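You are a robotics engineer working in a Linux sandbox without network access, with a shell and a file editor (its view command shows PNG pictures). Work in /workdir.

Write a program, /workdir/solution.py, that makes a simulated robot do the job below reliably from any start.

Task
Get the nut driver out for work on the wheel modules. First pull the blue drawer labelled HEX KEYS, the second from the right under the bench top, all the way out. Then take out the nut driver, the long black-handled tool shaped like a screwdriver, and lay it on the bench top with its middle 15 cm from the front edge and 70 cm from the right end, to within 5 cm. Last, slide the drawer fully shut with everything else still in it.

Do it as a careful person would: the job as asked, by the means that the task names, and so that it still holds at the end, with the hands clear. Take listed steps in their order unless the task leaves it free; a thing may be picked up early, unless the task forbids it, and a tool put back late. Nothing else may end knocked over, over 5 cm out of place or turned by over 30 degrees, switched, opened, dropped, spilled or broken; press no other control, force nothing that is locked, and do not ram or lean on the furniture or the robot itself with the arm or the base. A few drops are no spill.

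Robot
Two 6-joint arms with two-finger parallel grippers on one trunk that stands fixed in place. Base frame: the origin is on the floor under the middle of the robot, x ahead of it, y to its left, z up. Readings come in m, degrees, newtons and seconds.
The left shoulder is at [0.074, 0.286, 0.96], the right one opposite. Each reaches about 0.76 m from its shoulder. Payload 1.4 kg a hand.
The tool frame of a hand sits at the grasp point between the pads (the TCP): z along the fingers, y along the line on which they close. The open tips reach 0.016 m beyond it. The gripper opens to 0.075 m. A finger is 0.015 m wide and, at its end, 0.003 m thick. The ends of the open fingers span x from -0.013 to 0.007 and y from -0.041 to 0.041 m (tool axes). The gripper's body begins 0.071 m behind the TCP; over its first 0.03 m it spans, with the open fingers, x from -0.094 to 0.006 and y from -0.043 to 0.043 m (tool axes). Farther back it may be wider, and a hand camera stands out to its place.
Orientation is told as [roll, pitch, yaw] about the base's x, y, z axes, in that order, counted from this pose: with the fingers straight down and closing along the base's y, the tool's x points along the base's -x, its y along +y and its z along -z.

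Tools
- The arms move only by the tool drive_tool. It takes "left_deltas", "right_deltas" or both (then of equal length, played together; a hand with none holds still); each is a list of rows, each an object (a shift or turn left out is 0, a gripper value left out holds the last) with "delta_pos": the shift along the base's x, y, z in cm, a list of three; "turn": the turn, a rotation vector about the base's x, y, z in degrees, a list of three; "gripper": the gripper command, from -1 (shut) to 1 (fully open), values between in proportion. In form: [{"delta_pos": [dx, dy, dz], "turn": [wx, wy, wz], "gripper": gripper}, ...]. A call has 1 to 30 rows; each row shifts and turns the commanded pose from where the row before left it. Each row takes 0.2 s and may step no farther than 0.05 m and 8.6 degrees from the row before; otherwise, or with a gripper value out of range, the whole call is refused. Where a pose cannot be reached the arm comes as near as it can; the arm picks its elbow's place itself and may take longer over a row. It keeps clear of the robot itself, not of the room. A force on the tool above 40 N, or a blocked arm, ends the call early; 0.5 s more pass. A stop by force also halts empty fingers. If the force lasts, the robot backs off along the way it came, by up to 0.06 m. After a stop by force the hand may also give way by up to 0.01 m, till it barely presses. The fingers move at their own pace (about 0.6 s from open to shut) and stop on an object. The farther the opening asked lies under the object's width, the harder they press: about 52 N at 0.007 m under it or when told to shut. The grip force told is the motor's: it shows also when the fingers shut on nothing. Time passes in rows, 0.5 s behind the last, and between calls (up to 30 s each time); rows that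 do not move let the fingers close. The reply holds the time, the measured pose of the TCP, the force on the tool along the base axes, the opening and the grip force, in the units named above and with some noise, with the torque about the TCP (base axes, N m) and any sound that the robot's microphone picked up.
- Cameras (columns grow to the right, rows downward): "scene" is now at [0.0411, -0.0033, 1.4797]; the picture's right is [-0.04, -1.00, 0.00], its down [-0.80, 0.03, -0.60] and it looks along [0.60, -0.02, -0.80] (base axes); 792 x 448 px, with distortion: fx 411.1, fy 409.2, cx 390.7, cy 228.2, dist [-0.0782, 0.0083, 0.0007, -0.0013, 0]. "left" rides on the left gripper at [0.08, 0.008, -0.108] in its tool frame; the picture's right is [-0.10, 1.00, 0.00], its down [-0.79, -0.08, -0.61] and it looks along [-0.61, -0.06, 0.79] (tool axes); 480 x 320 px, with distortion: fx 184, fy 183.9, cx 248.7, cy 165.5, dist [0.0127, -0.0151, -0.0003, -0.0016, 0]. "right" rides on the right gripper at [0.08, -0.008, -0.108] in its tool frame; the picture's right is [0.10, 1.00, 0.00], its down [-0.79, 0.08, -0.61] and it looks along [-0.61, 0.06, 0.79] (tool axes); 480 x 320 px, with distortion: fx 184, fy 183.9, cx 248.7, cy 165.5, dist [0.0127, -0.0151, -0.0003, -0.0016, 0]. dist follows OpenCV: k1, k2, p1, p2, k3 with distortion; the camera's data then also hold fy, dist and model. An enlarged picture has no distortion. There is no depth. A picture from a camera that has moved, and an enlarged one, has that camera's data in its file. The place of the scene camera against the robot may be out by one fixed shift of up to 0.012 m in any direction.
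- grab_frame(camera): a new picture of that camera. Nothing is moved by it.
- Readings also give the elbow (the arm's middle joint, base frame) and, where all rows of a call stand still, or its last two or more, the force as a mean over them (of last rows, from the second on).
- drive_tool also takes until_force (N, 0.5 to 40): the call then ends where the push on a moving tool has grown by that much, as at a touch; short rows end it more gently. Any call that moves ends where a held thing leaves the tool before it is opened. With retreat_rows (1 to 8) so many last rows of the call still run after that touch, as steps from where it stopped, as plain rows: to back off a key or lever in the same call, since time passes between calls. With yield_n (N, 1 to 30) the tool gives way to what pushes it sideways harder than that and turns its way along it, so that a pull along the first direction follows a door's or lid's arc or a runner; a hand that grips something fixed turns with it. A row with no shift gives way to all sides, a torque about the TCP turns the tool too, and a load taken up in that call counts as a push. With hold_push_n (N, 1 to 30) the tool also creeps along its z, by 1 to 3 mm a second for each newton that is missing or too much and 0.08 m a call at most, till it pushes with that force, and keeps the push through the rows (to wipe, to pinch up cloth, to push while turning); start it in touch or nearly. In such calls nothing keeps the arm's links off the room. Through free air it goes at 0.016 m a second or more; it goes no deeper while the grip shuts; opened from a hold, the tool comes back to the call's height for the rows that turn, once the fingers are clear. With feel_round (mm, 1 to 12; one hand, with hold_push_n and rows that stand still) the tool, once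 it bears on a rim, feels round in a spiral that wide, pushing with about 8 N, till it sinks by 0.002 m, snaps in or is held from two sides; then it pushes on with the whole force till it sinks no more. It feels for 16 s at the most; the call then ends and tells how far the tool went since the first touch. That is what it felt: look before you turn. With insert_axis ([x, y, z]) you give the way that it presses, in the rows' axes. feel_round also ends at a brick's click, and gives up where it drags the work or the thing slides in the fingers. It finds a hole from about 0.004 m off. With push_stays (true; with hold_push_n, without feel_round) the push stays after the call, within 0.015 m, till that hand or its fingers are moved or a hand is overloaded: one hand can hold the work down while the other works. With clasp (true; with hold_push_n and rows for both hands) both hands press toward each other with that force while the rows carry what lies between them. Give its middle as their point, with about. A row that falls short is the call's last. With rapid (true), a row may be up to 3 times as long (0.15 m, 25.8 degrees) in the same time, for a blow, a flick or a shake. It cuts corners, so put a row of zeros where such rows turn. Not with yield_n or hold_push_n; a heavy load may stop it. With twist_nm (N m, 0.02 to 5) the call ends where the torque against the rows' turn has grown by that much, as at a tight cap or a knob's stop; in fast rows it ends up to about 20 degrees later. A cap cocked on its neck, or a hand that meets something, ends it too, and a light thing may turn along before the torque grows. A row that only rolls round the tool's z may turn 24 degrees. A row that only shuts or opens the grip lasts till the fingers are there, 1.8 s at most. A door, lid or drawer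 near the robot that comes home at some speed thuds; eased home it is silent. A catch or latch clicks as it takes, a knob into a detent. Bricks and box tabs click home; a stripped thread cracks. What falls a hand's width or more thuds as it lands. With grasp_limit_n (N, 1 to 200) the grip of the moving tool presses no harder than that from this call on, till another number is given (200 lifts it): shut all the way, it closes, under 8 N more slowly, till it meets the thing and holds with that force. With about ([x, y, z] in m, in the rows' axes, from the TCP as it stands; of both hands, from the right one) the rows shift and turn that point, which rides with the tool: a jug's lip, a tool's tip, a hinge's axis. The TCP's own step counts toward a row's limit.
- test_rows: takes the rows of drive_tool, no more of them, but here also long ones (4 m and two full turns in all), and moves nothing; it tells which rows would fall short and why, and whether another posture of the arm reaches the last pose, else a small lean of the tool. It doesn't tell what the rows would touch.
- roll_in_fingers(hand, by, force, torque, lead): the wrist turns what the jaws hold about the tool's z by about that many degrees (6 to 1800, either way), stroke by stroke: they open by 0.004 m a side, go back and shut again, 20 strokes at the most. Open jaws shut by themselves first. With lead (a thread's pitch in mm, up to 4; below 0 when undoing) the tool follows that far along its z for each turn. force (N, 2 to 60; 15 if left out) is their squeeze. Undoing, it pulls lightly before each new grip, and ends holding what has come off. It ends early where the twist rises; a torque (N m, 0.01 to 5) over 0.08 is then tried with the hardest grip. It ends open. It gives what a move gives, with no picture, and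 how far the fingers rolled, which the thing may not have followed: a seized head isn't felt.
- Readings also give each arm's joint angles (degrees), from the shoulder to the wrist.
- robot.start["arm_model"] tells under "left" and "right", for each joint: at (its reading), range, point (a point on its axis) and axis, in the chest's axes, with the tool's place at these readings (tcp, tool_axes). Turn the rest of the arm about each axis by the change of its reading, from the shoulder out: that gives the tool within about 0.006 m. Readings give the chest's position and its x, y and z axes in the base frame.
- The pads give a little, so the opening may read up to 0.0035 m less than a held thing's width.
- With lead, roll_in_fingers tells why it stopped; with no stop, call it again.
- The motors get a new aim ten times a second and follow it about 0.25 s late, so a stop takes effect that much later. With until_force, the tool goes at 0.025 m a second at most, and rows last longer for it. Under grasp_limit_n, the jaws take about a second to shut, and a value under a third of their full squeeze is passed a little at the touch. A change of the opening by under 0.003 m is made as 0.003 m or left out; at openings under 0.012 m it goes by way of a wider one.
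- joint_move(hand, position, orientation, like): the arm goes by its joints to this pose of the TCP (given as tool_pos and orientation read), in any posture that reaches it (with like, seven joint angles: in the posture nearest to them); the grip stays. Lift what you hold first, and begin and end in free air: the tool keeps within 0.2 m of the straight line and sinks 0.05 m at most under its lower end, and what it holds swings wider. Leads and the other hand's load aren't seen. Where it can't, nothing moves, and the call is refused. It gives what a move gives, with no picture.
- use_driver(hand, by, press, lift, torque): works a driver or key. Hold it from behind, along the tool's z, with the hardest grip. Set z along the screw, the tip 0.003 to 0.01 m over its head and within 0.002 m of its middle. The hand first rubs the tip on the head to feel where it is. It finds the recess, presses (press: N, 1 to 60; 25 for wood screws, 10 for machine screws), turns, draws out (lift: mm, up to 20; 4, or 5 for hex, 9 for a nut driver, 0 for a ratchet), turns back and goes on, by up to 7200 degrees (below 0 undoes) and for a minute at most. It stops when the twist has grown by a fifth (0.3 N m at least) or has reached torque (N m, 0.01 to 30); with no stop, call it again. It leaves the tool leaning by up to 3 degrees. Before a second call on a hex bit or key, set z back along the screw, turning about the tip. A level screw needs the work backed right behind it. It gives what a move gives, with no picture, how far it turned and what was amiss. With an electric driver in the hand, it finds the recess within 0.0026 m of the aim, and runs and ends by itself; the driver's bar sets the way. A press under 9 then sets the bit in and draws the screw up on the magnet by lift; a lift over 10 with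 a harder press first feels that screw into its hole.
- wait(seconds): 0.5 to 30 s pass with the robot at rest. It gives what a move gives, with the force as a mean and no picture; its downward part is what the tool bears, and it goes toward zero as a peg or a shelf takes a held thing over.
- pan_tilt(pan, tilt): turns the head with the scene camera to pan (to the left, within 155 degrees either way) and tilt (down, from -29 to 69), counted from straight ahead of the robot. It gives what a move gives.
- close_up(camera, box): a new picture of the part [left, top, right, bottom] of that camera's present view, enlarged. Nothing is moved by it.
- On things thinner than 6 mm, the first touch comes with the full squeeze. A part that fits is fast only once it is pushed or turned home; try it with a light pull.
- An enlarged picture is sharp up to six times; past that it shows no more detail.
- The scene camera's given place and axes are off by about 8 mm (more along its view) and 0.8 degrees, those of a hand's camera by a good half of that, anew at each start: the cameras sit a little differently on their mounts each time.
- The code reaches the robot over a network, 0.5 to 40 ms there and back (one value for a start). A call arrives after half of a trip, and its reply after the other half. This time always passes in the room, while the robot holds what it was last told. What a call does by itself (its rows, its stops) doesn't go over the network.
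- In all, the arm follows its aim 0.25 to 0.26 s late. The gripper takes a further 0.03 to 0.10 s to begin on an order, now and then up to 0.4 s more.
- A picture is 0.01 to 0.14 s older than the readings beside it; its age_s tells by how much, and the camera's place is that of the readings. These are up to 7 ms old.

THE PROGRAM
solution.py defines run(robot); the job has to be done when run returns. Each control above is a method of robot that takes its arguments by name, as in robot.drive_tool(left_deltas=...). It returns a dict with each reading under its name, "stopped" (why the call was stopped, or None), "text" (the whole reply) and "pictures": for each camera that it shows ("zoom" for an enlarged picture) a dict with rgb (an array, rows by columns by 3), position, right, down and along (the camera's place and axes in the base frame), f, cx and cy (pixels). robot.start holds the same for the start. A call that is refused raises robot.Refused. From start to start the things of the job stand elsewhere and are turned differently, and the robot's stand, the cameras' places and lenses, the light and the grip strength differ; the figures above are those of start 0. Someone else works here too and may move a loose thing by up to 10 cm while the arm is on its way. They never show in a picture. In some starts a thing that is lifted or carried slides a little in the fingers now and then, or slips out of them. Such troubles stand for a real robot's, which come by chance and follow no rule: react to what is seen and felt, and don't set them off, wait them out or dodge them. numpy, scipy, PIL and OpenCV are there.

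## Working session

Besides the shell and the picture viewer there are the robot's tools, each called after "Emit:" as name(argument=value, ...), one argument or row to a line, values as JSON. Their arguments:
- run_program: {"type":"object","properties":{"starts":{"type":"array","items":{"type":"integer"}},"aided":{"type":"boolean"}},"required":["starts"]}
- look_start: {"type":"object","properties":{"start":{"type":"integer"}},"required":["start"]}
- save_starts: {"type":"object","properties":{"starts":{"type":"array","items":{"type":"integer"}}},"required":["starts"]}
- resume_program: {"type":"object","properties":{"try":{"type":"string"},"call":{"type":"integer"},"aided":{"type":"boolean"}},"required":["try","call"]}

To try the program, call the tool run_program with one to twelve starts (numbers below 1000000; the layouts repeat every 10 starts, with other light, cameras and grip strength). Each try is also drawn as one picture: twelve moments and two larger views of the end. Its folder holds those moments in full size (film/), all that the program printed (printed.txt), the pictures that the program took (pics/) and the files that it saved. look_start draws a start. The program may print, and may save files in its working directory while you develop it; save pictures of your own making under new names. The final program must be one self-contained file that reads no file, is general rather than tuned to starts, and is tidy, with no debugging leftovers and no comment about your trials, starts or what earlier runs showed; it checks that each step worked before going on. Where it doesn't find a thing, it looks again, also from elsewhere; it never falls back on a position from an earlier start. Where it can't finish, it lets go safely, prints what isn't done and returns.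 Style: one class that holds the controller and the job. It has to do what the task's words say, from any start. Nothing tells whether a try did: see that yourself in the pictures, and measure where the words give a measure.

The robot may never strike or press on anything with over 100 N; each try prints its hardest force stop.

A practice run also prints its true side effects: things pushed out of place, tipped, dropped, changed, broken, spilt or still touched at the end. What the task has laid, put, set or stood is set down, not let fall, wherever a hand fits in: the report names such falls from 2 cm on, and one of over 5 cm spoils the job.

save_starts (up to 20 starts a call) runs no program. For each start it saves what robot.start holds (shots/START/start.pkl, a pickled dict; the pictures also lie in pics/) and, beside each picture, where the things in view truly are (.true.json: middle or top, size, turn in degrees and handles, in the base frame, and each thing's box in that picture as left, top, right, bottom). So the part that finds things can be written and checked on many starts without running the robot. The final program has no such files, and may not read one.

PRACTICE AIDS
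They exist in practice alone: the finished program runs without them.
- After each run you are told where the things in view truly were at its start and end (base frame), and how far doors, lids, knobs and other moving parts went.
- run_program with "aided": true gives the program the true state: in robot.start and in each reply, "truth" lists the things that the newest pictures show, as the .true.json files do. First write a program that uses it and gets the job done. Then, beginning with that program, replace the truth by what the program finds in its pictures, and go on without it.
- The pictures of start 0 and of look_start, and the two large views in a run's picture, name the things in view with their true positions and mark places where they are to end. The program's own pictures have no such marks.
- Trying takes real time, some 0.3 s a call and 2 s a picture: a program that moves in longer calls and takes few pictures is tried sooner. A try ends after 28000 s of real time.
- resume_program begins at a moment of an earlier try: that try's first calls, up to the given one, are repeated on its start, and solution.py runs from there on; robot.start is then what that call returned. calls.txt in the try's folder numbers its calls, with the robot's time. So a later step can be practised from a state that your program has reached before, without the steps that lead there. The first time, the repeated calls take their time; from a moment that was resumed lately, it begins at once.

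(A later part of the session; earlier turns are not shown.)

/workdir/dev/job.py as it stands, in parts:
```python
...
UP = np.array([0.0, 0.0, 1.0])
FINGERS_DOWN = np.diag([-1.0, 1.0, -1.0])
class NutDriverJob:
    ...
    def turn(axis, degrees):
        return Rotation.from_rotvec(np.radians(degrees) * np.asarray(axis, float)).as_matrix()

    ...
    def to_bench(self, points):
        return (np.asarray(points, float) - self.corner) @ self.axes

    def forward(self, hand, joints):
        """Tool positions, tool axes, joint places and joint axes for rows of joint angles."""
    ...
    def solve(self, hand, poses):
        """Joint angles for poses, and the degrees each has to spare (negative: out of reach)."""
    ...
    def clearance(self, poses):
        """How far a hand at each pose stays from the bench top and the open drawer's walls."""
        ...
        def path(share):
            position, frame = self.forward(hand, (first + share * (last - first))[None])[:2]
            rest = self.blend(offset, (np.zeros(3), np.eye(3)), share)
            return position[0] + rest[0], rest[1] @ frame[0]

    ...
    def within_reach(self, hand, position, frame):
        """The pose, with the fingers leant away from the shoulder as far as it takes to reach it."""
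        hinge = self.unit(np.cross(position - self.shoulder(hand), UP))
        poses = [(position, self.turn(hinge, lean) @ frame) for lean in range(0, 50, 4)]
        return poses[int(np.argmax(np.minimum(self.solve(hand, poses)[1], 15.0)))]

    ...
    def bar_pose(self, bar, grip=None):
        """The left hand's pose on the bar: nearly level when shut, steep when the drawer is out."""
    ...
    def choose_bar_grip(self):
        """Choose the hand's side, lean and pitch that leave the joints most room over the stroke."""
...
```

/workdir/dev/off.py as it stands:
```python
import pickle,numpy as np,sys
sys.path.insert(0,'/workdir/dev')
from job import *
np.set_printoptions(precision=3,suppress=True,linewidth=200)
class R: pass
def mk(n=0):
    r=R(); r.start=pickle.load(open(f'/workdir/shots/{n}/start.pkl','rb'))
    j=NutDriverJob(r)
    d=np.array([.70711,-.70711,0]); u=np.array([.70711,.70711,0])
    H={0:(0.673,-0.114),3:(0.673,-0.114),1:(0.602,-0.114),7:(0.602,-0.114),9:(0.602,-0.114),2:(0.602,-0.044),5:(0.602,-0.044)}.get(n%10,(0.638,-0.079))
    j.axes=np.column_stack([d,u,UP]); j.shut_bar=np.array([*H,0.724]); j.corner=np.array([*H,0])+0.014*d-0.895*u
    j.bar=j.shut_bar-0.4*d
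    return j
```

```bash
cd /workdir; cat > dev/t8.py <<'E'
import sys; sys.path.insert(0,'/workdir/dev')
from off import *
for n in (0,1,2,4):
    j=mk(n); j.bar=j.shut_bar
    j.choose_bar_grip(); print('layout',n,'chosen',j.bar_grip, j.robot.start['arm_model']['left']['range'])
    for side in (-1,1):
      for aside in (0.03,):
        for lean in (0,10,20):
            for pitch in (15,20,30):
                g=(side,lean,pitch)
                st=[j.shut_bar-o*j.axes[:,0] for o in (0,0.1,0.2,0.3,0.43)]
                poses=[j.bar_pose(b,g) for b in st]
                p,f=poses[0]
                poses.append((p+0.015*j.axes[:,0]-0.02*UP,f))
                poses.append((p-0.09*f[:,2],f))
                q,s=j.solve('left',poses)
                print(g,'elbow',q[:,3].round(0),'spare',s.round(0))
E
python3 dev/t8.py; for r in runs/010_start* runs/013_start*; do echo $r $(grep '^grip' $r/log.txt); grep -B2 'grab_bar() ->' $r/log.txt | grep '#' | grep ' l n' | cut -c1-150; done
```

```text
layout 0 chosen (-1, 0, 20) [[-148.0, 173.0], [-88.0, 118.0], [0.0, 0.0], [2.0, 175.0], [-88.0, 88.0], [2.0, 178.0], [-118.0, 118.0]]
(-1, 0, 15) elbow [ 27.  84. 110. 128. 148.  23.  84.] spare [ -8.  24.  22.  19.  13. -30.  26.]
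(-1, 0, 20) elbow [ 27.  83. 108. 127. 148.  18.  84.] spare [ -8.  24.  22.  19.  13. -35.  25.]
(-1, 0, 30) elbow [ 14.  78. 105. 125. 148.   3.  78.] spare [-25.  23.  21.  19.  13. -54.  24.]
(-1, 10, 15) elbow [ 14.  81. 108. 127. 149.  12.  81.] spare [-25.  26.  24.  22.  17. -50.  27.]
(-1, 10, 20) elbow [ 14.  80. 107. 126. 149.   7.  81.] spare [-25.  26.  24.  22.  17. -53.  27.]
(-1, 10, 30) elbow [  4.  75. 103. 124. 149.  25.  76.] spare [-42.  25.  24.  22.  17. -39.  27.]
(-1, 20, 15) elbow [  6.  76. 105. 125. 148.   2.  73.] spare [-46.  27.  27.  26.  18. -68.  28.]
(-1, 20, 20) elbow [  8.  75. 104. 124. 148.  25.  73.] spare [-45.  27.  26.  26.  18. -45.  29.]
(-1, 20, 30) elbow [ 18.  70. 100. 122. 148.  22.  68.] spare [-40.  27.  26.  26.  18. -53.  29.]
(1, 0, 15) elbow [  8.  67.  94. 111. 128.   4.  67.] spare [-56.  32.  47.  55.  38. -77.  32.]
(1, 0, 20) elbow [  3.  65.  92. 110. 128.   8.  67.] spare [-60.  30.  48.  56.  38. -74.  32.]
(1, 0, 30) elbow [ 23.  58.  88. 108. 128.  19.  60.] spare [-47.  23.  49.  56.  38. -67.  25.]
(1, 10, 15) elbow [ 19.  74. 101. 118. 136.  21.  76.] spare [-33.  38.  44.  48.  30. -50.  33.]
(1, 10, 20) elbow [ 26.  72.  99. 117. 136.  10.  75.] spare [-25.  37.  45.  49.  30. -61.  35.]
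(1, 10, 30) elbow [  5.  67.  95. 114. 136.   2.  70.] spare [-52.  32.  46.  52.  30. -72.  35.]
(1, 20, 15) elbow [ 21.  79. 105. 122. 142.  24.  79.] spare [-23.  36.  42.  44.  24. -39.  32.]
(1, 20, 20) elbow [ 21.  77. 103. 121. 142.  19.  79.] spare [-23.  37.  43.  45.  24. -45.  33.]
(1, 20, 30) elbow [ 21.  72.  99. 119. 142.  11.  74.] spare [-29.  37.  44.  47.  24. -59.  35.]
layout 1 chosen (1, 0, 20) [[-148.0, 173.0], [-88.0, 118.0], [0.0, 0.0], [2.0, 175.0], [-88.0, 88.0], [2.0, 178.0], [-118.0, 118.0]]
(-1, 0, 15) elbow [ 67. 102. 125. 142. 162.  55. 101.] spare [28. 27. 26. 24.  4. 20. 22.]
(-1, 0, 20) elbow [ 67. 101. 124. 141. 162.  56. 102.] spare [27. 27. 26. 25.  4. 21. 27.]
(-1, 0, 30) elbow [ 64.  97. 121. 139. 162.  52.  98.] spare [27. 27. 26. 25.  4. 17. 27.]
(-1, 10, 15) elbow [ 62.  99. 123. 140. 161.  48.  98.] spare [27. 29. 29. 26.  5. 13. 24.]
(-1, 10, 20) elbow [ 62.  98. 121. 139. 161.  49.  98.] spare [27. 29. 29. 27.  5. 14. 29.]
(-1, 10, 30) elbow [ 59.  94. 118. 138. 161.  45.  94.] spare [24. 29. 29. 28.  5. 10. 30.]
(-1, 20, 15) elbow [ 52.  94. 119. 137. 158.  34.  90.] spare [17. 30. 32. 29.  8. -1. 30.]
(-1, 20, 20) elbow [ 53.  93. 117. 136. 158.  35.  90.] spare [18. 31. 32. 30.  8. -0. 31.]
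(-1, 20, 30) elbow [ 49.  89. 114. 134. 158.  28.  87.] spare [14. 31. 32. 32.  8. -7. 32.]
(1, 0, 15) elbow [ 54.  93. 115. 130. 146.  37.  92.] spare [19. 38. 45. 36. 20.  2. 30.]
(1, 0, 20) elbow [ 54.  91. 114. 129. 146.  38.  92.] spare [19. 39. 46. 37. 20.  3. 35.]
(1, 0, 30) elbow [ 49.  87. 110. 127. 146.  31.  88.] spare [14. 41. 46. 39. 20. -4. 38.]
(1, 10, 15) elbow [ 61.  98. 120. 136. 153.  48.  98.] spare [26. 36. 42. 30. 13. 13. 25.]
(1, 10, 20) elbow [ 61.  96. 118. 135. 153.  49.  98.] spare [26. 37. 42. 31. 13. 14. 33.]
(1, 10, 30) elbow [ 58.  92. 115. 133. 153.  44.  94.] spare [23. 39. 43. 33. 13.  9. 35.]
(1, 20, 15) elbow [ 64. 100. 123. 139. 158.  52.  99.] spare [29. 35. 39. 27.  8. 17. 23.]
(1, 20, 20) elbow [ 65.  99. 121. 138. 158.  53. 100.] spare [30. 35. 40. 28.  8. 18. 31.]
(1, 20, 30) elbow [ 61.  95. 118. 136. 158.  50.  96.] spare [26. 37. 40. 30.  8. 15. 33.]
layout 2 chosen (1, 0, 20) [[-148.0, 173.0], [-88.0, 118.0], [0.0, 0.0], [2.0, 175.0], [-88.0, 88.0], [2.0, 178.0], [-118.0, 118.0]]
(-1, 0, 15) elbow [ 85. 115. 136. 152. 170.  76. 114.] spare [26. 23. 20. 14. -4. 26. 13.]
(-1, 0, 20) elbow [ 85. 114. 135. 151. 170.  77. 114.] spare [25. 23. 20. 15. -4. 25. 22.]
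(-1, 0, 30) elbow [ 83. 111. 132. 149. 170.  75. 112.] spare [24. 22. 19. 15. -4. 24. 23.]
(-1, 10, 15) elbow [ 82. 113. 135. 152. 172.  73. 112.] spare [27. 25. 23. 14. -6. 27. 14.]
(-1, 10, 20) elbow [ 83. 112. 134. 151. 172.  74. 112.] spare [26. 25. 23. 15. -6. 26. 23.]
(-1, 10, 30) elbow [ 81. 109. 131. 149. 172.  72. 110.] spare [26. 25. 23. 17. -6. 26. 26.]
(-1, 20, 15) elbow [ 77. 109. 132. 150. 171.  67. 106.] spare [28. 27. 26. 16. -5. 28. 17.]
(-1, 20, 20) elbow [ 77. 109. 131. 149. 171.  68. 107.] spare [27. 27. 26. 17. -5. 27. 26.]
(-1, 20, 30) elbow [ 75. 106. 129. 148. 171.  66. 105.] spare [27. 27. 26. 18. -5. 27. 29.]
(1, 0, 15) elbow [ 69. 100. 120. 132. 144.  58. 100.] spare [34. 43. 46. 34. 22. 23. 26.]
(1, 0, 20) elbow [ 69.  99. 118. 131. 144.  59. 100.] spare [34. 44. 48. 35. 22. 24. 35.]
(1, 0, 30) elbow [ 66.  96. 115. 130. 144.  56.  97.] spare [31. 47. 51. 36. 22. 21. 43.]
(1, 10, 15) elbow [ 75. 106. 126. 139. 152.  66. 107.] spare [34. 37. 40. 27. 14. 30. 19.]
(1, 10, 20) elbow [ 76. 105. 124. 138. 152.  67. 107.] spare [35. 42. 42. 28. 14. 32. 28.]
(1, 10, 30) elbow [ 73. 102. 122. 137. 152.  65. 104.] spare [38. 44. 44. 29. 14. 30. 39.]
(1, 20, 15) elbow [ 79. 110. 130. 144. 160.  70. 110.] spare [33. 32. 36. 22.  6. 32. 15.]
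(1, 20, 20) elbow [ 80. 109. 129. 144. 160.  71. 111.] spare [34. 38. 37. 22.  6. 34. 24.]
(1, 20, 30) elbow [ 78. 106. 126. 142. 160.  69. 108.] spare [37. 41. 40. 24.  6. 34. 36.]
layout 4 chosen (1, 10, 20) [[-148.0, 173.0], [-88.0, 118.0], [0.0, 0.0], [2.0, 175.0], [-88.0, 88.0], [2.0, 178.0], [-118.0, 118.0]]
(-1, 0, 15) elbow [ 65. 101. 123. 140. 159.  52. 100.] spare [26. 24. 21. 17.  7. 17. 23.]
(-1, 0, 20) elbow [ 65.  99. 122. 139. 159.  53. 100.] spare [26. 23. 21. 17.  7. 18. 25.]
(-1, 0, 30) elbow [ 61.  96. 119. 137. 159.  49.  96.] spare [24. 23. 20. 17.  7. 14. 24.]
(-1, 10, 15) elbow [ 61.  98. 122. 140. 161.  47.  97.] spare [26. 26. 24. 22.  5. 12. 24.]
(-1, 10, 20) elbow [ 61.  97. 121. 139. 161.  48.  98.] spare [26. 25. 24. 22.  5. 13. 27.]
(-1, 10, 30) elbow [ 57.  94. 118. 137. 161.  44.  94.] spare [22. 25. 23. 21.  5.  9. 27.]
(-1, 20, 15) elbow [ 52.  94. 119. 138. 160.  34.  91.] spare [17. 27. 26. 25.  6. -1. 28.]
(-1, 20, 20) elbow [ 53.  93. 118. 137. 160.  35.  92.] spare [18. 27. 26. 25.  6.  0. 29.]
(-1, 20, 30) elbow [ 49.  90. 115. 135. 160.  29.  88.] spare [14. 27. 26. 25.  6. -6. 29.]
(1, 0, 15) elbow [ 41.  85. 108. 122. 137.  14.  85.] spare [  6.  41.  50.  44.  29. -26.  35.]
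(1, 0, 20) elbow [ 41.  84. 106. 121. 137.  14.  85.] spare [  6.  42.  50.  45.  29. -26.  37.]
(1, 0, 30) elbow [ 33.  79. 103. 119. 137.   5.  81.] spare [ -2.  44.  51.  47.  29. -40.  41.]
(1, 10, 15) elbow [ 52.  92. 114. 129. 145.  34.  92.] spare [17. 39. 46. 37. 21. -1. 28.]
(1, 10, 20) elbow [ 52.  90. 112. 128. 145.  36.  93.] spare [17. 40. 47. 38. 21.  1. 35.]
(1, 10, 30) elbow [ 48.  86. 109. 126. 145.  28.  89.] spare [13. 42. 48. 40. 21. -7. 38.]
(1, 20, 15) elbow [ 57.  95. 118. 134. 151.  43.  96.] spare [22. 37. 44. 32. 15.  8. 25.]
(1, 20, 20) elbow [ 58.  94. 117. 133. 151.  44.  96.] spare [23. 38. 44. 33. 15.  9. 33.]
(1, 20, 30) elbow [ 54.  90. 113. 131. 151.  39.  93.] spare [19. 40. 45. 35. 15.  4. 36.]
runs/010_start0 grip (-1, 0, 20)
      #32 t43.7 l n1 [0.6413, -0.1505, 0.7284] [69.8, -0.8, -134.5] F [-8.4, 7.4, 4.7] g 0.0119 q [ 40  97   0  34 -20  86 -91]
runs/010_start1 grip (1, 0, 20)
      #29 t32.6 l n1 [0.633, -0.094, 0.7149] [-69.6, -1.5, 44.6] F [-5.1, 4.4, 2.8] g 0.0109 q [ 27  92   0  49 -29  73  82]
runs/010_start2 grip (1, 0, 20)
      #35 t42.7 l n1 [0.639, -0.0228, 0.7282] [-70.4, -0.6, 45.0] F [-8.2, 5.4, 3.7] g 0.0122 q [ 20  84   0  65 -37  67  80]
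runs/013_start3 grip (-1, 0, 20)
      #27 t40.5 l n1 [0.6405, -0.1516, 0.727] [70.7, 0.7, -136.0] F [-1.7, 1.6, 0.9] g 0.0119 q [ 40  98   0  34 -22  85 -93]
runs/013_start4 grip (1, 10, 20)
      #38 t49.3 l n1 [0.6812, -0.0616, 0.7038] [-70.4, -1.3, 55.3] F [1.1, -0.7, 0.5] g 0.012 q [ 25 101   0  32 -23  81  85]
      #159 t221.8 l n1 [0.6805, -0.0582, 0.7025] [-67.2, -2.0, 55.1] F [-2.2, 0.0, 1.9] g 0.0116 q [ 24  99   0  34 -20  81  84]
runs/013_start5 grip (1, 0, 20)
      #32 t42.3 l n1 [0.6326, -0.025, 0.7311] [-69.1, 0.8, 45.0] F [-3.1, 2.8, 2.5] g 0.0117 q [ 20  82   0  67 -36  67  81]
runs/013_start6 grip (1, 10, 20)
      #36 t45.9 l n1 [0.6718, -0.0521, 0.7325] [-69.6, -3.2, 54.9] F [-12.1, 6.9, 5.3] g 0.0123 q [ 24  88   0  52 -29  81  83]
runs/013_start7 grip (1, 0, 20)
      #30 t36.8 l n1 [0.625, -0.1074, 0.7277] [-69.9, 0.0, 45.1] F [-3.3, 3.3, 2.9] g 0.0109 q [ 29  89   0  52 -30  75  84]
runs/013_start8 grip (1, 10, 20)
      #28 t38.7 l n1 [0.6619, -0.0583, 0.755] [-68.5, -3.1, 53.9] F [-7.6, 4.9, 3.2] g 0.0129 q [ 25  82   0  58 -28  81  83]
runs/013_start9 grip (1, 0, 20)
      #30 t34.8 l n1 [0.6328, -0.1021, 0.725] [-70.7, -2.2, 44.2] F [-7.8, 5.5, 4.6] g 0.0112 q [ 28  91   0  49 -30  74  82]
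```

```bash
cd /workdir; for r in runs/013_start6 runs/013_start7 runs/013_start9 runs/013_start8 runs/013_start3; do echo $r; awk '/grab_bar_again/{f=1} f{print} /slide_drawer/{if(f){c++}} c&&/park/{exit}' $r/log.txt | cut -c1-160; done
```

```text
runs/013_start6
.grab_bar_again(([0.388 0.236 0.727],z[ 0.49 -0.18 -0.85])) -> True  [#136 0.3s]
      #137 t191.2 l n30 [0.658, -0.0352, 0.7334] [-67.8, -1.5, 53.0] F [-15.0, 6.8, 8.8] g 0.012 q [ 23  84   0  61 -32  77  83]
      #138 t192.0 l n1 [0.6595, -0.0365, 0.7333] [-68.1, -1.4, 52.9] F [-16.4, 7.1, 10.1] g 0.012 q [ 23  84   0  60 -31  77  83]
      #139 t193.3 l n4 [0.6695, -0.0475, 0.7337] [-68.3, -1.4, 52.8] F [-14.5, 8.0, 7.3] g 0.012 q [ 23  88   0  52 -27  78  84]
  !! #139 heard: thud 
      #140 t194.2 l n2 [0.6703, -0.048, 0.7336] [-68.3, -1.4, 52.8] F [-15.8, 8.8, 8.0] g 0.012 q [ 23  88   0  51 -27  78  84]
      #141 t195.1 l n2 [0.6696, -0.0486, 0.7346] [-68.3, -0.7, 51.9] F [3.3, -0.5, -0.5] g 0.012 q [ 23  88   0  51 -26  76  84]
  !! #141 stopped in row 2 (left hand): the force on the tool passed its limit at 40 N (the readings are from after the stop); the commanded pose is now the mea
..feel(left,[ 0.717 -0.697  0.   ],0.050,0.002) -> True  [#141 0.0s]
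.slide_drawer([ 0.717 -0.697  0.   ],0.400) -> True  [#141 0.1s]
      #142 t195.8 l n1 [0.6696, -0.0486, 0.7345] [-68.3, -0.7, 52.0] F [2.9, -0.3, -0.3] g 0.012 q [ 23  88   0  51 -26  76  84]
      #143 t197.2 l n1 [0.6703, -0.0477, 0.7343] [-68.2, -0.8, 52.2] F [-1.6, 1.4, 0.8] g 0.04 q [ 23  88   0  51 -26  77  84]
      #144 t198.7 l n5 [0.6232, -0.0153, 0.7476] [-66.7, -0.8, 52.7] F [8.6, -3.4, -7.3] g 0.04 q [ 22  73   0  80 -39  76  83]
      #145 t201.6 l n11 [0.6235, -0.0149, 0.9384] [-67.0, -0.9, 52.7] F [-0.4, -0.3, -3.4] g 0.04 q [ 22  46   0  84 -16  76  83]
      #146 t207.4 l n26 [0.2247, 0.4493, 1.0183] [11.2, -13.0, -1.4] F [1.9, 0.1, 1.5] g 0.04 q [-34 -18   0 111  70  92 -35]
.park(left) -> None  [#146 0.3s]
runs/013_start7
.grab_bar_again(([0.34  0.184 0.72 ],z[ 0.35 -0.3  -0.89])) -> True  [#111 0.2s]
      #112 t157.0 l n30 [0.6045, -0.0839, 0.726] [-66.9, 1.0, 42.5] F [-11.5, 8.3, 7.5] g 0.0109 q [ 27  82   0  65 -33  71  82]
      #113 t157.7 l n1 [0.6053, -0.0846, 0.7262] [-66.9, 1.0, 42.5] F [-11.3, 8.5, 7.6] g 0.0109 q [ 27  83   0  64 -32  71  82]
      #114 t159.4 l n6 [0.6198, -0.0992, 0.7265] [-67.2, 1.1, 42.3] F [-13.0, 8.7, 7.9] g 0.0109 q [ 28  87   0  53 -27  71  83]
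      #115 t160.4 l n2 [0.6209, -0.1004, 0.7266] [-67.2, 1.1, 42.3] F [-12.5, 8.9, 7.4] g 0.0109 q [ 28  88   0  53 -26  71  83]
      #116 t161.3 l n2 [0.6224, -0.102, 0.7264] [-67.2, 1.1, 42.3] F [-18.0, 11.8, 10.4] g 0.0109 q [ 28  88   0  51 -25  71  83]
      #117 t162.2 l n2 [0.624, -0.1039, 0.7266] [-67.3, 1.1, 42.3] F [-12.0, 9.5, 6.7] g 0.0109 q [ 28  89   0  50 -24  71  83]
      #118 t163.1 l n2 [0.6256, -0.1055, 0.7267] [-67.3, 1.1, 42.3] F [-11.5, 10.0, 7.0] g 0.0109 q [ 28  90   0  48 -24  71  83]
  !! #118 heard: thud 
      #119 t164.0 l n2 [0.6262, -0.1061, 0.7266] [-67.1, 1.2, 42.1] F [-17.0, 13.0, 8.8] g 0.0109 q [ 28  90   0  47 -23  71  83]
..feel(left,[ 0.71  -0.705  0.   ],0.050,0.002) -> True  [#119 0.0s]
.slide_drawer([ 0.71  -0.705  0.   ],0.400) -> True  [#119 0.1s]
      #120 t165.0 l n2 [0.6259, -0.1059, 0.7275] [-67.2, 1.4, 41.7] F [0.2, 0.5, -0.3] g 0.0109 q [ 28  90   0  47 -23  70  83]
      #121 t165.9 l n1 [0.6259, -0.1058, 0.7274] [-67.2, 1.4, 41.7] F [0.9, 0.4, 0.4] g 0.0395 q [ 28  90   0  47 -23  70  83]
      #122 t167.4 l n5 [0.5864, -0.0659, 0.745] [-65.8, 1.7, 42.5] F [4.8, -2.8, -2.9] g 0.0395 q [ 26  74   0  78 -36  70  82]
      #123 t170.3 l n11 [0.5881, -0.0658, 0.9425] [-65.9, 1.6, 42.4] F [-0.9, 0.3, -3.1] g 0.0395 q [ 26  47   0  80 -11  70  82]
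      #124 t176.4 l n27 [0.2226, 0.4498, 1.0203] [11.0, -12.2, -1.1] F [2.0, -0.3, 1.2] g 0.0395 q [-35 -18   0 110  71  92 -35]
.park(left) -> None  [#124 0.3s]
runs/013_start9
.grab_bar_again(([0.344 0.191 0.718],z[ 0.36 -0.32 -0.88])) -> True  [#139 0.3s]
      #140 t189.3 l n30 [0.6079, -0.0777, 0.7248] [-67.0, -0.9, 41.2] F [-10.5, 7.9, 7.4] g 0.0109 q [ 26  83   0  64 -32  70  80]
      #141 t190.8 l n5 [0.6203, -0.0905, 0.7251] [-67.3, -0.9, 41.2] F [-11.9, 9.5, 6.5] g 0.0109 q [ 27  87   0  55 -27  70  80]
      #142 t191.8 l n2 [0.622, -0.0921, 0.7251] [-67.3, -0.9, 41.2] F [-12.0, 8.6, 7.2] g 0.0109 q [ 27  87   0  54 -27  70  80]
      #143 t192.7 l n2 [0.6235, -0.0937, 0.7252] [-67.3, -0.9, 41.2] F [-12.6, 7.9, 6.8] g 0.0109 q [ 27  88   0  52 -26  70  80]
      #144 t193.6 l n2 [0.6253, -0.0952, 0.7247] [-67.3, -0.9, 41.2] F [-18.7, 11.6, 11.1] g 0.0109 q [ 27  89   0  51 -25  70  80]
      #145 t194.6 l n2 [0.6271, -0.0972, 0.7252] [-67.4, -0.9, 41.2] F [-12.6, 9.0, 6.9] g 0.0109 q [ 27  89   0  49 -24  70  80]
      #146 t195.5 l n2 [0.6285, -0.0985, 0.7252] [-67.4, -0.9, 41.2] F [-13.7, 10.5, 7.1] g 0.0109 q [ 27  90   0  48 -24  70  80]
      #147 t196.4 l n2 [0.6297, -0.0997, 0.7255] [-67.4, -0.9, 41.2] F [-11.5, 8.9, 7.2] g 0.0109 q [ 27  90   0  47 -23  70  80]
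  !! #147 heard: thud 
      #148 t197.4 l n2 [0.63, -0.1002, 0.7251] [-67.1, -0.8, 40.9] F [-24.7, 16.2, 12.5] g 0.0109 q [ 27  91   0  46 -22  70  80]
..feel(left,[ 0.708 -0.706  0.   ],0.050,0.002) -> True  [#148 0.0s]
.slide_drawer([ 0.708 -0.706  0.   ],0.396) -> True  [#148 0.1s]
      #149 t198.1 l n1 [0.6294, -0.1002, 0.726] [-67.1, -0.5, 39.5] F [-15.8, 9.6, 6.5] g 0.0112 q [ 27  91   0  44 -21  68  80]
      #150 t199.1 l n1 [0.6323, -0.0995, 0.7258] [-67.2, -0.5, 40.6] F [-9.4, 6.2, 5.5] g 0.04 q [ 27  91   0  44 -21  69  80]
      #151 t200.6 l n5 [0.5928, -0.059, 0.7405] [-66.5, 0.2, 41.3] F [5.0, -2.5, -3.9] g 0.04 q [ 25  76   0  76 -36  68  80]
      #152 t203.5 l n11 [0.5949, -0.0585, 0.9402] [-66.5, 0.2, 41.3] F [-1.2, -0.3, -2.0] g 0.04 q [ 25  48   0  79 -12  68  80]
      #153 t209.3 l n26 [0.2263, 0.449, 1.02] [10.7, -11.9, -0.7] F [2.9, 1.1, 1.8] g 0.04 q [-34 -17   0 110  71  92 -34]
.park(left) -> None  [#153 0.2s]
runs/013_start8
.grab_bar_again(([0.39  0.238 0.74 ],z[ 0.47 -0.12 -0.87])) -> True  [#95 0.2s]
      #96 t140.2 l n30 [0.6486, -0.0408, 0.7534] [-65.8, -1.2, 50.6] F [-12.9, 6.3, 8.8] g 0.0124 q [ 23  78   0  64 -28  76  82]
      #97 t141.5 l n4 [0.6593, -0.0521, 0.7536] [-66.0, -1.1, 50.4] F [-13.9, 7.5, 9.3] g 0.0124 q [ 24  82   0  56 -24  76  82]
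      #98 t142.4 l n2 [0.6608, -0.0536, 0.7537] [-66.0, -1.0, 50.4] F [-13.4, 6.4, 8.1] g 0.0124 q [ 24  82   0  55 -23  76  82]
      #99 t143.4 l n2 [0.6615, -0.0549, 0.7534] [-65.9, -1.0, 50.3] F [-17.1, 8.5, 10.1] g 0.0124 q [ 24  83   0  54 -22  76  82]
      #100 t144.3 l n2 [0.6616, -0.0554, 0.7532] [-65.3, -0.9, 50.1] F [-18.0, 9.6, 10.6] g 0.0124 q [ 24  83   0  54 -21  76  82]
      #101 t145.2 l n2 [0.6622, -0.0559, 0.7527] [-64.5, -0.7, 49.5] F [-18.4, 10.9, 12.0] g 0.0124 q [ 24  84   0  52 -19  75  82]
..feel(left,[ 0.706 -0.709  0.   ],0.050,0.002) -> True  [#101 0.0s]
.slide_drawer([ 0.706 -0.709  0.   ],0.396) -> True  [#101 0.1s]
      #102 t146.4 l n3 [0.6622, -0.056, 0.7548] [-64.5, -0.4, 49.0] F [-2.5, 0.7, 1.1] g 0.0124 q [ 24  83   0  52 -18  74  82]
      #103 t147.3 l n1 [0.6625, -0.0557, 0.7546] [-64.5, -0.4, 49.1] F [-1.7, 1.4, 1.4] g 0.0405 q [ 24  83   0  52 -18  74  82]
      #104 t148.8 l n5 [0.6189, -0.0219, 0.7718] [-63.4, -0.3, 49.9] F [5.8, -3.0, -4.1] g 0.0405 q [ 22  68   0  80 -30  74  82]
      #105 t151.3 l n9 [0.62, -0.0211, 0.9411] [-63.6, -0.4, 49.8] F [-0.5, -0.4, -2.9] g 0.0405 q [22 46  0 79 -8 74 81]
      #106 t157.1 l n26 [0.2235, 0.4498, 1.0212] [10.9, -12.2, -0.9] F [3.3, 0.5, 2.6] g 0.0405 q [-34 -18   0 110  71  92 -35]
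.park(left) -> None  [#106 0.2s]
runs/013_start3
.grab_bar_again(([0.356 0.135 0.729],z[ 0.31 -0.37 -0.88])) -> True  [#104 0.3s]
      #105 t161.2 l n30 [0.6208, -0.1337, 0.7283] [61.5, 0.9, -135.8] F [-13.7, 13.3, 7.9] g 0.0119 q [ 40  85   0  52 -19  86 -94]
      #106 t161.9 l n1 [0.6211, -0.1342, 0.7282] [61.9, 1.1, -135.6] F [-9.5, 9.2, 8.3] g 0.0119 q [ 40  86   0  52 -19  86 -94]
      #107 t163.7 l n6 [0.6352, -0.1482, 0.7288] [61.9, 1.0, -135.7] F [-10.0, 9.4, 6.3] g 0.0119 q [ 40  93   0  36 -10  86 -93]
      #108 t164.6 l n2 [0.6365, -0.1497, 0.7289] [62.0, 1.0, -135.7] F [-11.7, 10.7, 6.8] g 0.0119 q [ 40  94   0  33  -9  86 -93]
      #109 t165.6 l n2 [0.6386, -0.151, 0.7289] [62.0, 1.0, -135.7] F [-10.1, 7.9, 5.6] g 0.0119 q [ 40  96   0  30  -7  86 -93]
      #110 t166.5 l n2 [0.6396, -0.1524, 0.7287] [61.2, 1.1, -135.3] F [-11.4, 9.7, 7.4] g 0.0119 q [ 41  98   0  24  -3  86 -93]
      #111 t167.5 l n2 [0.6404, -0.1511, 0.7289] [60.1, 1.3, -134.8] F [-9.3, 6.1, 6.6] g 0.0119 q [ 41 100   0  20   0  87 -93]
..feel(left,[ 0.695 -0.719  0.   ],0.050,0.002) -> True  [#111 0.0s]
.slide_drawer([ 0.695 -0.719  0.   ],0.400) -> True  [#111 0.1s]
      #112 t168.5 l n2 [0.6408, -0.1492, 0.7291] [59.8, 1.9, -134.2] F [-1.3, 0.6, 1.8] g 0.0119 q [ 41  99   0  21   0  88 -93]
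      #113 t169.5 l n1 [0.6397, -0.1497, 0.7273] [59.7, 1.7, -134.4] F [1.3, -2.1, -1.1] g 0.04 q [ 41  99   0  21   0  88 -93]
      #114 t171.0 l n5 [0.5961, -0.1107, 0.7433] [57.6, 1.4, -134.8] F [-0.2, 0.2, -3.1] g 0.04 q [ 40  74   0  69 -21  87 -94]
      #115 t173.9 l n11 [0.6026, -0.114, 0.939] [58.9, 1.4, -134.7] F [-5.6, 4.6, -2.2] g 0.04 q [ 40  52   0  66   4  87 -94]
      #116 t180.6 l n30 [0.2256, 0.4504, 1.0213] [11.5, -12.0, -2.2] F [2.5, 0.0, 2.5] g 0.04 q [-34 -18   0 110  71  92 -35]
      #117 t181.3 l n1 [0.224, 0.4493, 1.0198] [11.3, -11.9, -1.6] F [1.6, 0.9, 1.4] g 0.04 q [-34 -18   0 110  71  92 -35]
.park(left) -> None  [#117 0.3s]
```

```bash
cd /workdir; for r in runs/013_start6 runs/013_start9; do echo $r; awk '/choose_laying/{f=1} f{print} /let_go/{if(f){exit}}' $r/log.txt | cut -c1-200; done; ls runs/013_start6 runs/013_start6/film
```

```text
runs/013_start6
..choose_laying(right,(-1,0,10),[ 0.676 -0.737 -0.   ],[ 0.616 -0.327  0.875]) -> ([0.697 0.717 0.   ],-30)  [#56 0.8s]
      #57 t78.3 r n1 [0.2504, -0.4797, 1.0185] [-10.6, -11.2, 0.8] F [1.3, -1.1, 0.7] g 0.075 q [-36  -8   0 104  70  92 -36]
      #58 t83.5 r n23 [0.4497, 0.0418, 0.9552] [17.6, -0.4, -47.4] F [-5.5, -4.4, -1.9] g 0.075 q [36 43  0 54 66 88 84]
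      #59 t85.7 r n8 [0.4518, 0.0457, 0.8279] [10.9, 0.0, -47.3] F [-1.2, -1.0, 1.5] g 0.075 q [36 54  0 62 54 89 84]
      truth driver [0.502, 0.014, 0.704] [[0.453, 0.062, 0.704]] -44.0 0
      #60 grab_frame {'camera': 'right'}
....handle_below(right,[0.458 0.065 0.716],[ 0.676 -0.737 -0.   ],0.060) -> ([0.458 0.062 0.716],[ 0.701 -0.713  0.   ])  [#60 0.2s]
      #61 t87.0 r n3 [0.4572, 0.0493, 0.7704] [10.0, 0.1, -45.8] F [-5.8, -3.6, 2.8] g 0.075 q [36 62  0 60 48 89 82]
      truth driver [0.502, 0.014, 0.704] [[0.453, 0.062, 0.704]] -44.0 0
      #62 grab_frame {'camera': 'right'}
....handle_below(right,[0.458 0.062 0.716],[ 0.701 -0.713  0.   ],0.025) -> ([0.452 0.068 0.716],[ 0.683 -0.73   0.   ])  [#62 0.1s]
...sight_handle(right,[0.458 0.065 0.704],[ 0.676 -0.737 -0.   ],(-1,0,10)) -> ([0.447 0.073 0.704],[ 0.683 -0.73   0.   ])  [#62 0.5s]
      #63 t88.0 r n1 [0.4576, 0.0496, 0.77] [10.1, 0.0, -45.7] F [-5.9, -4.5, 0.3] g 0.054 q [36 62  0 60 48 89 82]
      #64 t89.6 r n5 [0.4534, 0.0614, 0.7445] [10.3, 0.2, -46.9] F [-5.0, -4.6, 2.1] g 0.054 q [38 65  0 60 45 89 84]
      #65 t90.5 r n2 [0.4531, 0.0613, 0.7419] [10.1, 0.2, -46.8] F [-6.0, -4.8, 2.0] g 0.054 q [38 65  0 60 45 89 84]
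      #66 t91.4 r n2 [0.4538, 0.0622, 0.7406] [10.4, 0.2, -46.8] F [-1.6, -2.3, 1.8] g 0.054 q [38 65  0 60 44 89 84]
      #67 t92.3 r n2 [0.453, 0.0616, 0.7362] [10.1, 0.2, -46.8] F [-3.8, -3.6, 1.3] g 0.054 q [38 66  0 60 44 89 84]
      #68 t93.2 r n2 [0.453, 0.0616, 0.7319] [9.9, 0.2, -46.8] F [-3.1, -4.5, 1.8] g 0.054 q [38 66  0 60 44 89 84]
      #69 t94.2 r n2 [0.4534, 0.0626, 0.7302] [9.9, 0.2, -46.8] F [-5.0, -3.9, 1.9] g 0.054 q [38 67  0 59 44 89 84]
      #70 t95.1 r n2 [0.4539, 0.0625, 0.7277] [9.9, 0.2, -46.8] F [-4.8, -4.1, 1.3] g 0.054 q [38 67  0 59 44 89 84]
      #71 t96.0 r n2 [0.4544, 0.0634, 0.7263] [10.0, 0.2, -46.8] F [-5.8, -4.4, 2.2] g 0.054 q [38 68  0 59 44 89 84]
      #72 t96.9 r n2 [0.4545, 0.0635, 0.726] [9.7, 0.2, -46.8] F [-6.8, -5.2, 4.8] g 0.054 q [38 68  0 58 44 89 84]
...feel(right,[ 0.127  0.119 -0.985],0.050) -> True  [#72 0.0s]
      truth driver [0.502, 0.014, 0.704] [[0.453, 0.062, 0.704]] -44.0 0
      #73 grab_frame {'camera': 'right'}
...handle_below(right,[0.448 0.072 0.72 ],[ 0.683 -0.73   0.   ],0.035) -> ([0.446 0.072 0.72 ],[ 0.745 -0.667 -0.   ])  [#73 0.2s]
      #74 t98.0 r n1 [0.4569, 0.0659, 0.7255] [10.6, 0.1, -46.7] F [-0.2, -0.3, 2.7] g 0.0323 q [38 68  0 58 43 89 84]
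..pick(right,[0.458 0.065 0.704],[ 0.676 -0.737 -0.   ],(-1,0,10)) -> ([0.446 0.072 0.72 ],[ 0.683 -0.73   0.   ])  [#74 0.7s]
      #75 t100.0 r n7 [0.4488, 0.0586, 0.7488] [8.0, 0.3, -46.7] F [0.5, 0.6, -3.1] g 0.033 q [38 65  0 58 49 89 84]
      #76 t101.2 r n10 [0.4517, 0.0604, 0.754] [8.8, 0.3, -46.8] F [-0.5, 0.6, 0.5] g 0.0 q [38 65  0 57 49 89 84]
  !! #76 stopped in row 1 (right hand): the held thing left the tool; the commanded pose is now the measured one | stopped
..carry(right,[0.446 0.072 0.72 ],[ 0.683 -0.73   0.   ],([ 0.568 -0.352  0.892],z[ 0.36 -0.35 -0.87])) -> False  [#76 0.1s]
      #77 t102.1 r n1 [0.4516, 0.0604, 0.754] [8.7, 0.3, -46.8] F [-1.8, -1.6, -0.4] g 0.0535 q [38 65  0 57 49 89 84]
      #78 t103.6 r n5 [0.4478, 0.0551, 0.8035] [8.4, 0.3, -46.9] F [8.8, 6.9, -2.6] g 0.0535 q [37 59  0 57 55 89 84]
      #79 t105.9 r n8 [0.4449, 0.0552, 0.9448] [19.5, 0.0, -46.8] F [-3.6, -3.8, -3.6] g 0.0535 q [37 41  0 60 60 88 84]
      #80 t111.1 r n23 [0.2535, -0.4802, 1.0201] [-11.1, -11.9, 1.3] F [3.2, -1.2, 1.5] g 0.0535 q [-36  -9   0 104  69  92 -36]
...park(right) -> None  [#80 0.3s]
..let_go(right) -> None  [#80 0.3s]
runs/013_start9
..choose_laying(right,(-1,0,5),[ 0.707 -0.707 -0.   ],[ 0.579 -0.368  0.875]) -> ([ 0.001 -1.     0.   ],20)  [#53 0.6s]
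      #54 t70.3 r n1 [0.2497, -0.48, 1.0199] [-10.8, -11.4, 1.2] F [0.9, -0.7, 0.4] g 0.075 q [-37  -9   0 104  70  92 -37]
      #55 t75.1 r n21 [0.4274, 0.0175, 0.9583] [13.4, -0.9, -45.0] F [-3.8, -3.1, -1.0] g 0.075 q [35 39  0 59 69 89 80]
      #56 t77.1 r n7 [0.4284, 0.0209, 0.8279] [6.0, 0.0, -44.9] F [0.8, 0.6, 1.6] g 0.075 q [36 50  0 67 56 89 81]
      truth driver [0.47, -0.011, 0.704] [[0.421, 0.037, 0.704]] -44.0 0
      #57 grab_frame {'camera': 'right'}
....handle_below(right,[0.426 0.034 0.716],[ 0.707 -0.707 -0.   ],0.060) -> ([0.423 0.03  0.716],[ 0.717 -0.697 -0.   ])  [#57 0.2s]
      #58 t78.4 r n3 [0.43, 0.0228, 0.7732] [5.8, -0.1, -44.4] F [0.8, -0.1, 2.9] g 0.075 q [36 56  0 70 48 89 80]
      truth driver [0.47, -0.011, 0.704] [[0.421, 0.037, 0.704]] -44.0 0
      #59 grab_frame {'camera': 'right'}
....handle_below(right,[0.423 0.03  0.716],[ 0.717 -0.697 -0.   ],0.025) -> ([0.424 0.031 0.716],[ 0.699 -0.715  0.   ])  [#59 0.2s]
...sight_handle(right,[0.426 0.034 0.704],[ 0.707 -0.707 -0.   ],(-1,0,5)) -> ([0.425 0.032 0.704],[ 0.699 -0.715  0.   ])  [#59 0.5s]
      #60 t79.6 r n1 [0.4296, 0.0223, 0.7728] [5.7, -0.2, -44.5] F [-0.1, -0.9, 1.9] g 0.0539 q [36 56  0 70 48 89 80]
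      #61 t81.3 r n5 [0.4291, 0.0223, 0.7435] [5.5, 0.0, -45.3] F [4.9, 2.4, 0.1] g 0.0539 q [36 59  0 71 44 89 81]
      #62 t82.2 r n2 [0.4302, 0.0223, 0.7423] [5.7, 0.0, -45.5] F [-1.8, -1.6, 0.9] g 0.0539 q [36 59  0 71 44 89 81]
      #63 t83.2 r n2 [0.4298, 0.0222, 0.7388] [5.5, 0.0, -45.6] F [-0.3, -0.2, 2.0] g 0.0539 q [36 60  0 71 44 89 81]
      #64 t84.1 r n2 [0.4289, 0.0216, 0.7341] [5.3, 0.0, -45.6] F [0.6, 0.5, 0.9] g 0.0539 q [36 60  0 71 43 89 81]
      #65 t85.1 r n2 [0.4275, 0.0211, 0.7291] [4.9, 0.1, -45.5] F [-0.7, 0.0, 0.2] g 0.0539 q [36 61  0 71 43 89 81]
      #66 t86.0 r n2 [0.4288, 0.0217, 0.7281] [5.1, 0.1, -45.6] F [-2.8, -2.2, 1.9] g 0.0539 q [36 61  0 71 43 89 81]
      #67 t86.9 r n2 [0.4289, 0.0219, 0.7248] [5.2, 0.1, -45.5] F [-2.9, -2.1, 2.2] g 0.0539 q [36 61  0 71 42 89 81]
      #68 t87.9 r n2 [0.4288, 0.0211, 0.7213] [5.0, 0.1, -45.6] F [-7.6, -5.9, 2.2] g 0.0539 q [36 62  0 71 42 89 81]
      #69 t88.8 r n2 [0.4292, 0.0218, 0.7191] [5.1, 0.1, -45.6] F [-4.2, -3.5, 1.1] g 0.0539 q [36 62  0 71 42 89 81]
      #70 t89.8 r n2 [0.4295, 0.0222, 0.7168] [5.2, 0.1, -45.6] F [-4.4, -3.6, 1.4] g 0.0539 q [36 63  0 71 41 89 81]
      #71 t90.7 r n2 [0.4301, 0.023, 0.7137] [5.3, 0.1, -45.6] F [-3.3, -3.2, 2.0] g 0.0539 q [36 63  0 71 41 89 81]
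      #72 t91.6 r n2 [0.4307, 0.0237, 0.7103] [5.3, 0.1, -45.6] F [-4.2, -2.1, 1.6] g 0.0539 q [36 64  0 70 41 89 82]
      #73 t92.6 r n2 [0.4312, 0.0239, 0.7087] [5.4, 0.0, -45.7] F [-3.6, -2.5, 1.5] g 0.0539 q [36 64  0 70 40 89 82]
      #74 t93.5 r n2 [0.431, 0.0244, 0.7084] [5.4, 0.0, -45.6] F [-5.1, -3.6, 3.5] g 0.0539 q [36 64  0 70 40 89 82]
...feel(right,[ 0.062  0.061 -0.996],0.050) -> True  [#74 0.1s]
      truth driver [0.47, -0.011, 0.704] [[0.421, 0.037, 0.704]] -44.0 0
      #75 grab_frame {'camera': 'right'}
...handle_below(right,[0.424 0.032 0.702],[ 0.699 -0.715  0.   ],0.035) -> ([0.426 0.038 0.702],[ 0.671 -0.741 -0.   ])  [#75 0.2s]
      #76 t95.1 r n1 [0.4316, 0.0246, 0.7073] [5.1, 0.1, -45.6] F [-3.6, -2.3, 3.1] g 0.0322 q [36 65  0 69 41 89 82]
..pick(right,[0.426 0.034 0.704],[ 0.707 -0.707 -0.   ],(-1,0,5)) -> ([0.426 0.038 0.702],[ 0.699 -0.715  0.   ])  [#76 0.7s]
      #77 t97.1 r n7 [0.4248, 0.019, 0.7357] [3.1, 0.4, -45.6] F [4.2, 3.4, -4.7] g 0.0322 q [36 61  0 69 47 89 81]
      #78 t98.9 r n11 [0.4309, 0.0222, 0.7912] [6.3, 0.0, -45.7] F [0.0, -0.4, 0.3] g 0.0 q [36 54  0 70 50 89 81]
  !! #78 stopped in row 4 (right hand): the held thing left the tool; the commanded pose is now the measured one | stopped
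..carry(right,[0.426 0.038 0.702],[ 0.699 -0.715  0.   ],([ 0.577 -0.318  0.893],z[ 0.34  0.   -0.94])) -> False  [#78 0.1s]
      #79 t100.0 r n1 [0.4308, 0.0224, 0.7913] [6.3, 0.0, -45.7] F [0.9, 0.0, 0.2] g 0.0539 q [36 54  0 70 50 89 81]
      #80 t101.6 r n5 [0.425, 0.0175, 0.8373] [5.1, 0.1, -45.7] F [-1.3, -0.9, -3.1] g 0.0539 q [36 50  0 67 59 89 81]
      #81 t103.4 r n6 [0.4267, 0.0182, 0.9469] [13.6, -0.6, -45.9] F [4.2, 3.7, -0.4] g 0.0539 q [35 38  0 63 66 88 81]
      #82 t108.3 r n21 [0.253, -0.4809, 1.0206] [-11.1, -12.0, 0.8] F [3.5, -0.5, 2.0] g 0.0539 q [-36  -8   0 103  69  92 -36]
...park(right) -> None  [#82 0.2s]
..let_go(right) -> None  [#82 0.3s]
runs/013_start6:
calls.txt
film
film.png
log.txt
pics
printed.txt
solution.py

runs/013_start6/film:
00_0s.png
01_8s.png
02_21s.png
03_34s.png
04_52s.png
05_68s.png
06_90s.png
07_111s.png
08_133s.png
09_149s.png
10_179s.png
11_210s.png
```

```bash
cd /workdir; cat > dev/t9.py <<'E'
import sys; sys.path.insert(0,'/workdir/dev')
from off import *
for n in (0,1,2,4):
    j=mk(n); j.bar=j.shut_bar
    print('layout',n, 'park bench', j.to_bench(j.PARK['right']))
    home=j.within_reach('right',np.array(j.PARK['right']),FINGERS_DOWN); q0=j.solve('right',[home])[0][0]
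    for side in (-1,1):
        for lean in (10,20,30):
            for pitch in (20,30):
                level = np.column_stack([(0, -side, 0), (0, 0, -side), (1, 0, 0)])
                f = j.axes @ j.turn((0, 1, 0), pitch) @ j.turn(UP, lean) @ level
                p = j.bar+0.034*j.axes[:,0]-0.13*j.axes[:,1]+0.012*UP-0.016*f[:,2]
                so=p-0.085*f[:,2]-0.03*j.axes[:,0]
                ab=np.append(so[:2]-0.03*f[:2,2],0.93)
                poses=[(p,f),(so,f),(ab,f)]
                q,s=j.solve('right',poses)
                path=np.linspace(q0,q[2],20); P,F=j.forward('right',path)[:2]
                j.bar=j.shut_bar+0.1*j.axes[:,0]
                c=j.clearance(list(zip(P,F))).min(); c2=j.clearance(poses[:1])
                j.bar=j.shut_bar
                print((side,lean,pitch),q[0].round(0),'spare',s.round(0),'swing clear %.3f'%c,c2, j.to_bench(P)[:,0].max().round(3))
E
python3 dev/t9.py
```

```text
layout 0 park bench [-0.054  0.337  1.02 ]
(-1, 10, 20) [ 19.  65.   0. 111. -55. 139. 118.] spare [  0. -56. -80.] swing clear 0.080 [-0.012] -0.013
(-1, 10, 30) [ 17.  58.   0. 111. -37. 133. 118.] spare [ -32.  -83. -101.] swing clear 0.090 [-0.018] -0.025
(-1, 20, 20) [ 15.  66.   0. 116. -68. 127. 112.] spare [  6.  -9. -21.] swing clear 0.063 [-0.017] -0.003
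(-1, 20, 30) [ 14.  59.   0. 116. -52. 121. 118.] spare [ -7. -40. -51.] swing clear 0.075 [-0.018] -0.018
(-1, 30, 20) [ 11.  69.   0. 117. -77. 113. 108.] spare [ 10. -18.   4.] swing clear 0.045 [-0.018] 0.004
(-1, 30, 30) [  9.  62.   0. 119. -64. 109. 115.] spare [  3. -10. -16.] swing clear 0.059 [-0.018] -0.011
(1, 10, 20) [ 25.  70.   0.  88. -33. 144. -56.] spare [34. 24. 22.] swing clear 0.085 [-0.005] 0.023
(1, 10, 30) [ 24.  65.   0.  87. -16. 137. -47.] spare [41. 34. 32.] swing clear 0.096 [-0.015] 0.013
(1, 20, 20) [ 24.  68.   0.  99. -50. 134. -64.] spare [38. 32. 29.] swing clear 0.077 [-0.004] 0.028
(1, 20, 30) [ 22.  62.   0.  99. -34. 128. -54.] spare [50. 41. 39.] swing clear 0.090 [-0.014] 0.015
(1, 30, 20) [ 21.  67.   0. 107. -64. 123. -68.] spare [24. 17. 30.] swing clear 0.069 [-0.004] 0.031
(1, 30, 30) [ 20.  61.   0. 108. -49. 118. -59.] spare [39. 35. 34.] swing clear 0.083 [-0.014] 0.016
layout 1 park bench [-0.004  0.387  1.02 ]
(-1, 10, 20) [ 23.  61.   0. 128. -65. 143. 118.] spare [ -12. -100. -139.] swing clear 0.076 [-0.012] 0.005
(-1, 10, 30) [ 21.  53.   0. 129. -47. 135. 118.] spare [ -44. -116. -142.] swing clear 0.087 [-0.018] 0.001
(-1, 20, 20) [ 19.  65.   0. 132. -82. 130. 114.] spare [  4. -33. -56.] swing clear 0.060 [-0.017] 0.018
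(-1, 20, 30) [ 17.  56.   0. 133. -65. 124. 118.] spare [-14. -62. -80.] swing clear 0.072 [-0.018] 0.007
(-1, 30, 20) [ 13.  68.   0. 133. -88. 115. 109.] spare [ -26. -109.   -4.] swing clear 0.040 [-0.018] 0.028
(-1, 30, 30) [ 12.  60.   0. 135. -78. 111. 116.] spare [  2. -22. -32.] swing clear 0.056 [-0.018] 0.014
(1, 10, 20) [ 30.  63.   0. 108. -42. 148. -52.] spare [30. 20. 19.] swing clear 0.080 [-0.005] 0.036
(1, 10, 30) [ 28.  57.   0. 107. -24. 140. -42.] spare [38. 31. 29.] swing clear 0.089 [-0.015] 0.031
(1, 20, 20) [ 28.  63.   0. 117. -61. 138. -61.] spare [27. 27. 23.] swing clear 0.071 [-0.004] 0.046
(1, 20, 30) [ 26.  55.   0. 118. -44. 131. -51.] spare [44. 35. 34.] swing clear 0.083 [-0.014] 0.035
(1, 30, 20) [ 26.  64.   0. 124. -76. 127. -66.] spare [12. 10. 18.] swing clear 0.063 [-0.004] 0.053
(1, 30, 30) [ 24.  55.   0. 126. -61. 121. -57.] spare [27. 22. 23.] swing clear 0.077 [-0.014] 0.038
layout 2 park bench [0.045 0.338 1.02 ]
(-1, 10, 20) [ 33.  61.   0. 119. -47. 150. 118.] spare [ -52. -167. -210.] swing clear 0.072 [-0.012] 0.049
(-1, 10, 30) [ 31.  54.   0. 120. -31. 142. 118.] spare [ -84. -168. -195.] swing clear 0.081 [-0.018] 0.048
(-1, 20, 20) [ 30.  64.   0. 125. -69. 140. 118.] spare [ -10.  -80. -112.] swing clear 0.055 [-0.017] 0.062
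(-1, 20, 30) [ 28.  56.   0. 127. -53. 133. 118.] spare [ -44. -106. -129.] swing clear 0.063 [-0.018] 0.055
(-1, 30, 20) [ 25.  67.   0. 128. -84. 127. 114.] spare [  4. -22. -40.] swing clear 0.036 [-0.018] 0.075
(-1, 30, 30) [ 24.  60.   0. 131. -70. 121. 118.] spare [-18. -57. -72.] swing clear 0.046 [-0.018] 0.062
(1, 10, 20) [ 37.  66.   0.  94. -22. 153. -41.] spare [25. 18. 18.] swing clear 0.077 [-0.005] 0.079
(1, 10, 30) [ 36.  61.   0.  93.  -6. 144. -32.] spare [34. 28. 28.] swing clear 0.083 [-0.015] 0.079
(1, 20, 20) [ 37.  64.   0. 106. -46. 145. -53.] spare [33. 22. 19.] swing clear 0.067 [-0.004] 0.09
(1, 20, 30) [ 35.  58.   0. 107. -30. 138. -43.] spare [40. 32. 30.] swing clear 0.076 [-0.014] 0.083
(1, 30, 20) [ 35.  65.   0. 115. -65. 136. -61.] spare [23. 29. 25.] swing clear 0.059 [-0.004] 0.1
(1, 30, 30) [ 33.  57.   0. 117. -50. 129. -51.] spare [38. 35. 35.] swing clear 0.069 [-0.014] 0.088
layout 4 park bench [-0.005  0.337  1.02 ]
(-1, 10, 20) [ 26.  63.   0. 116. -53. 145. 118.] spare [ -22. -103. -137.] swing clear 0.076 [-0.012] 0.015
(-1, 10, 30) [ 24.  56.   0. 116. -35. 137. 118.] spare [ -54. -121. -144.] swing clear 0.084 [-0.018] 0.009
(-1, 20, 20) [ 22.  65.   0. 121. -70. 133. 115.] spare [  3. -37. -57.] swing clear 0.056 [-0.017] 0.029
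(-1, 20, 30) [ 20.  57.   0. 122. -54. 127. 118.] spare [-23. -68. -85.] swing clear 0.066 [-0.018] 0.017
(-1, 30, 20) [ 18.  68.   0. 124. -82. 119. 110.] spare [  6. -17.  -7.] swing clear 0.039 [-0.018] 0.038
(-1, 30, 30) [ 16.  61.   0. 125. -68. 115. 118.] spare [ -3. -29. -39.] swing clear 0.050 [-0.018] 0.024
(1, 10, 20) [ 31.  68.   0.  92. -30. 149. -50.] spare [29. 20. 19.] swing clear 0.080 [-0.005] 0.05
(1, 10, 30) [ 29.  63.   0.  91. -13. 141. -40.] spare [37. 31. 29.] swing clear 0.088 [-0.015] 0.044
(1, 20, 20) [ 30.  66.   0. 104. -50. 140. -59.] spare [38. 27. 24.] swing clear 0.071 [-0.004] 0.06
(1, 20, 30) [ 28.  60.   0. 104. -33. 133. -49.] spare [45. 36. 34.] swing clear 0.081 [-0.014] 0.048
(1, 30, 20) [ 28.  66.   0. 112. -65. 129. -65.] spare [23. 21. 30.] swing clear 0.062 [-0.004] 0.065
(1, 30, 30) [ 26.  59.   0. 113. -50. 123. -56.] spare [38. 35. 34.] swing clear 0.075 [-0.014] 0.051
```

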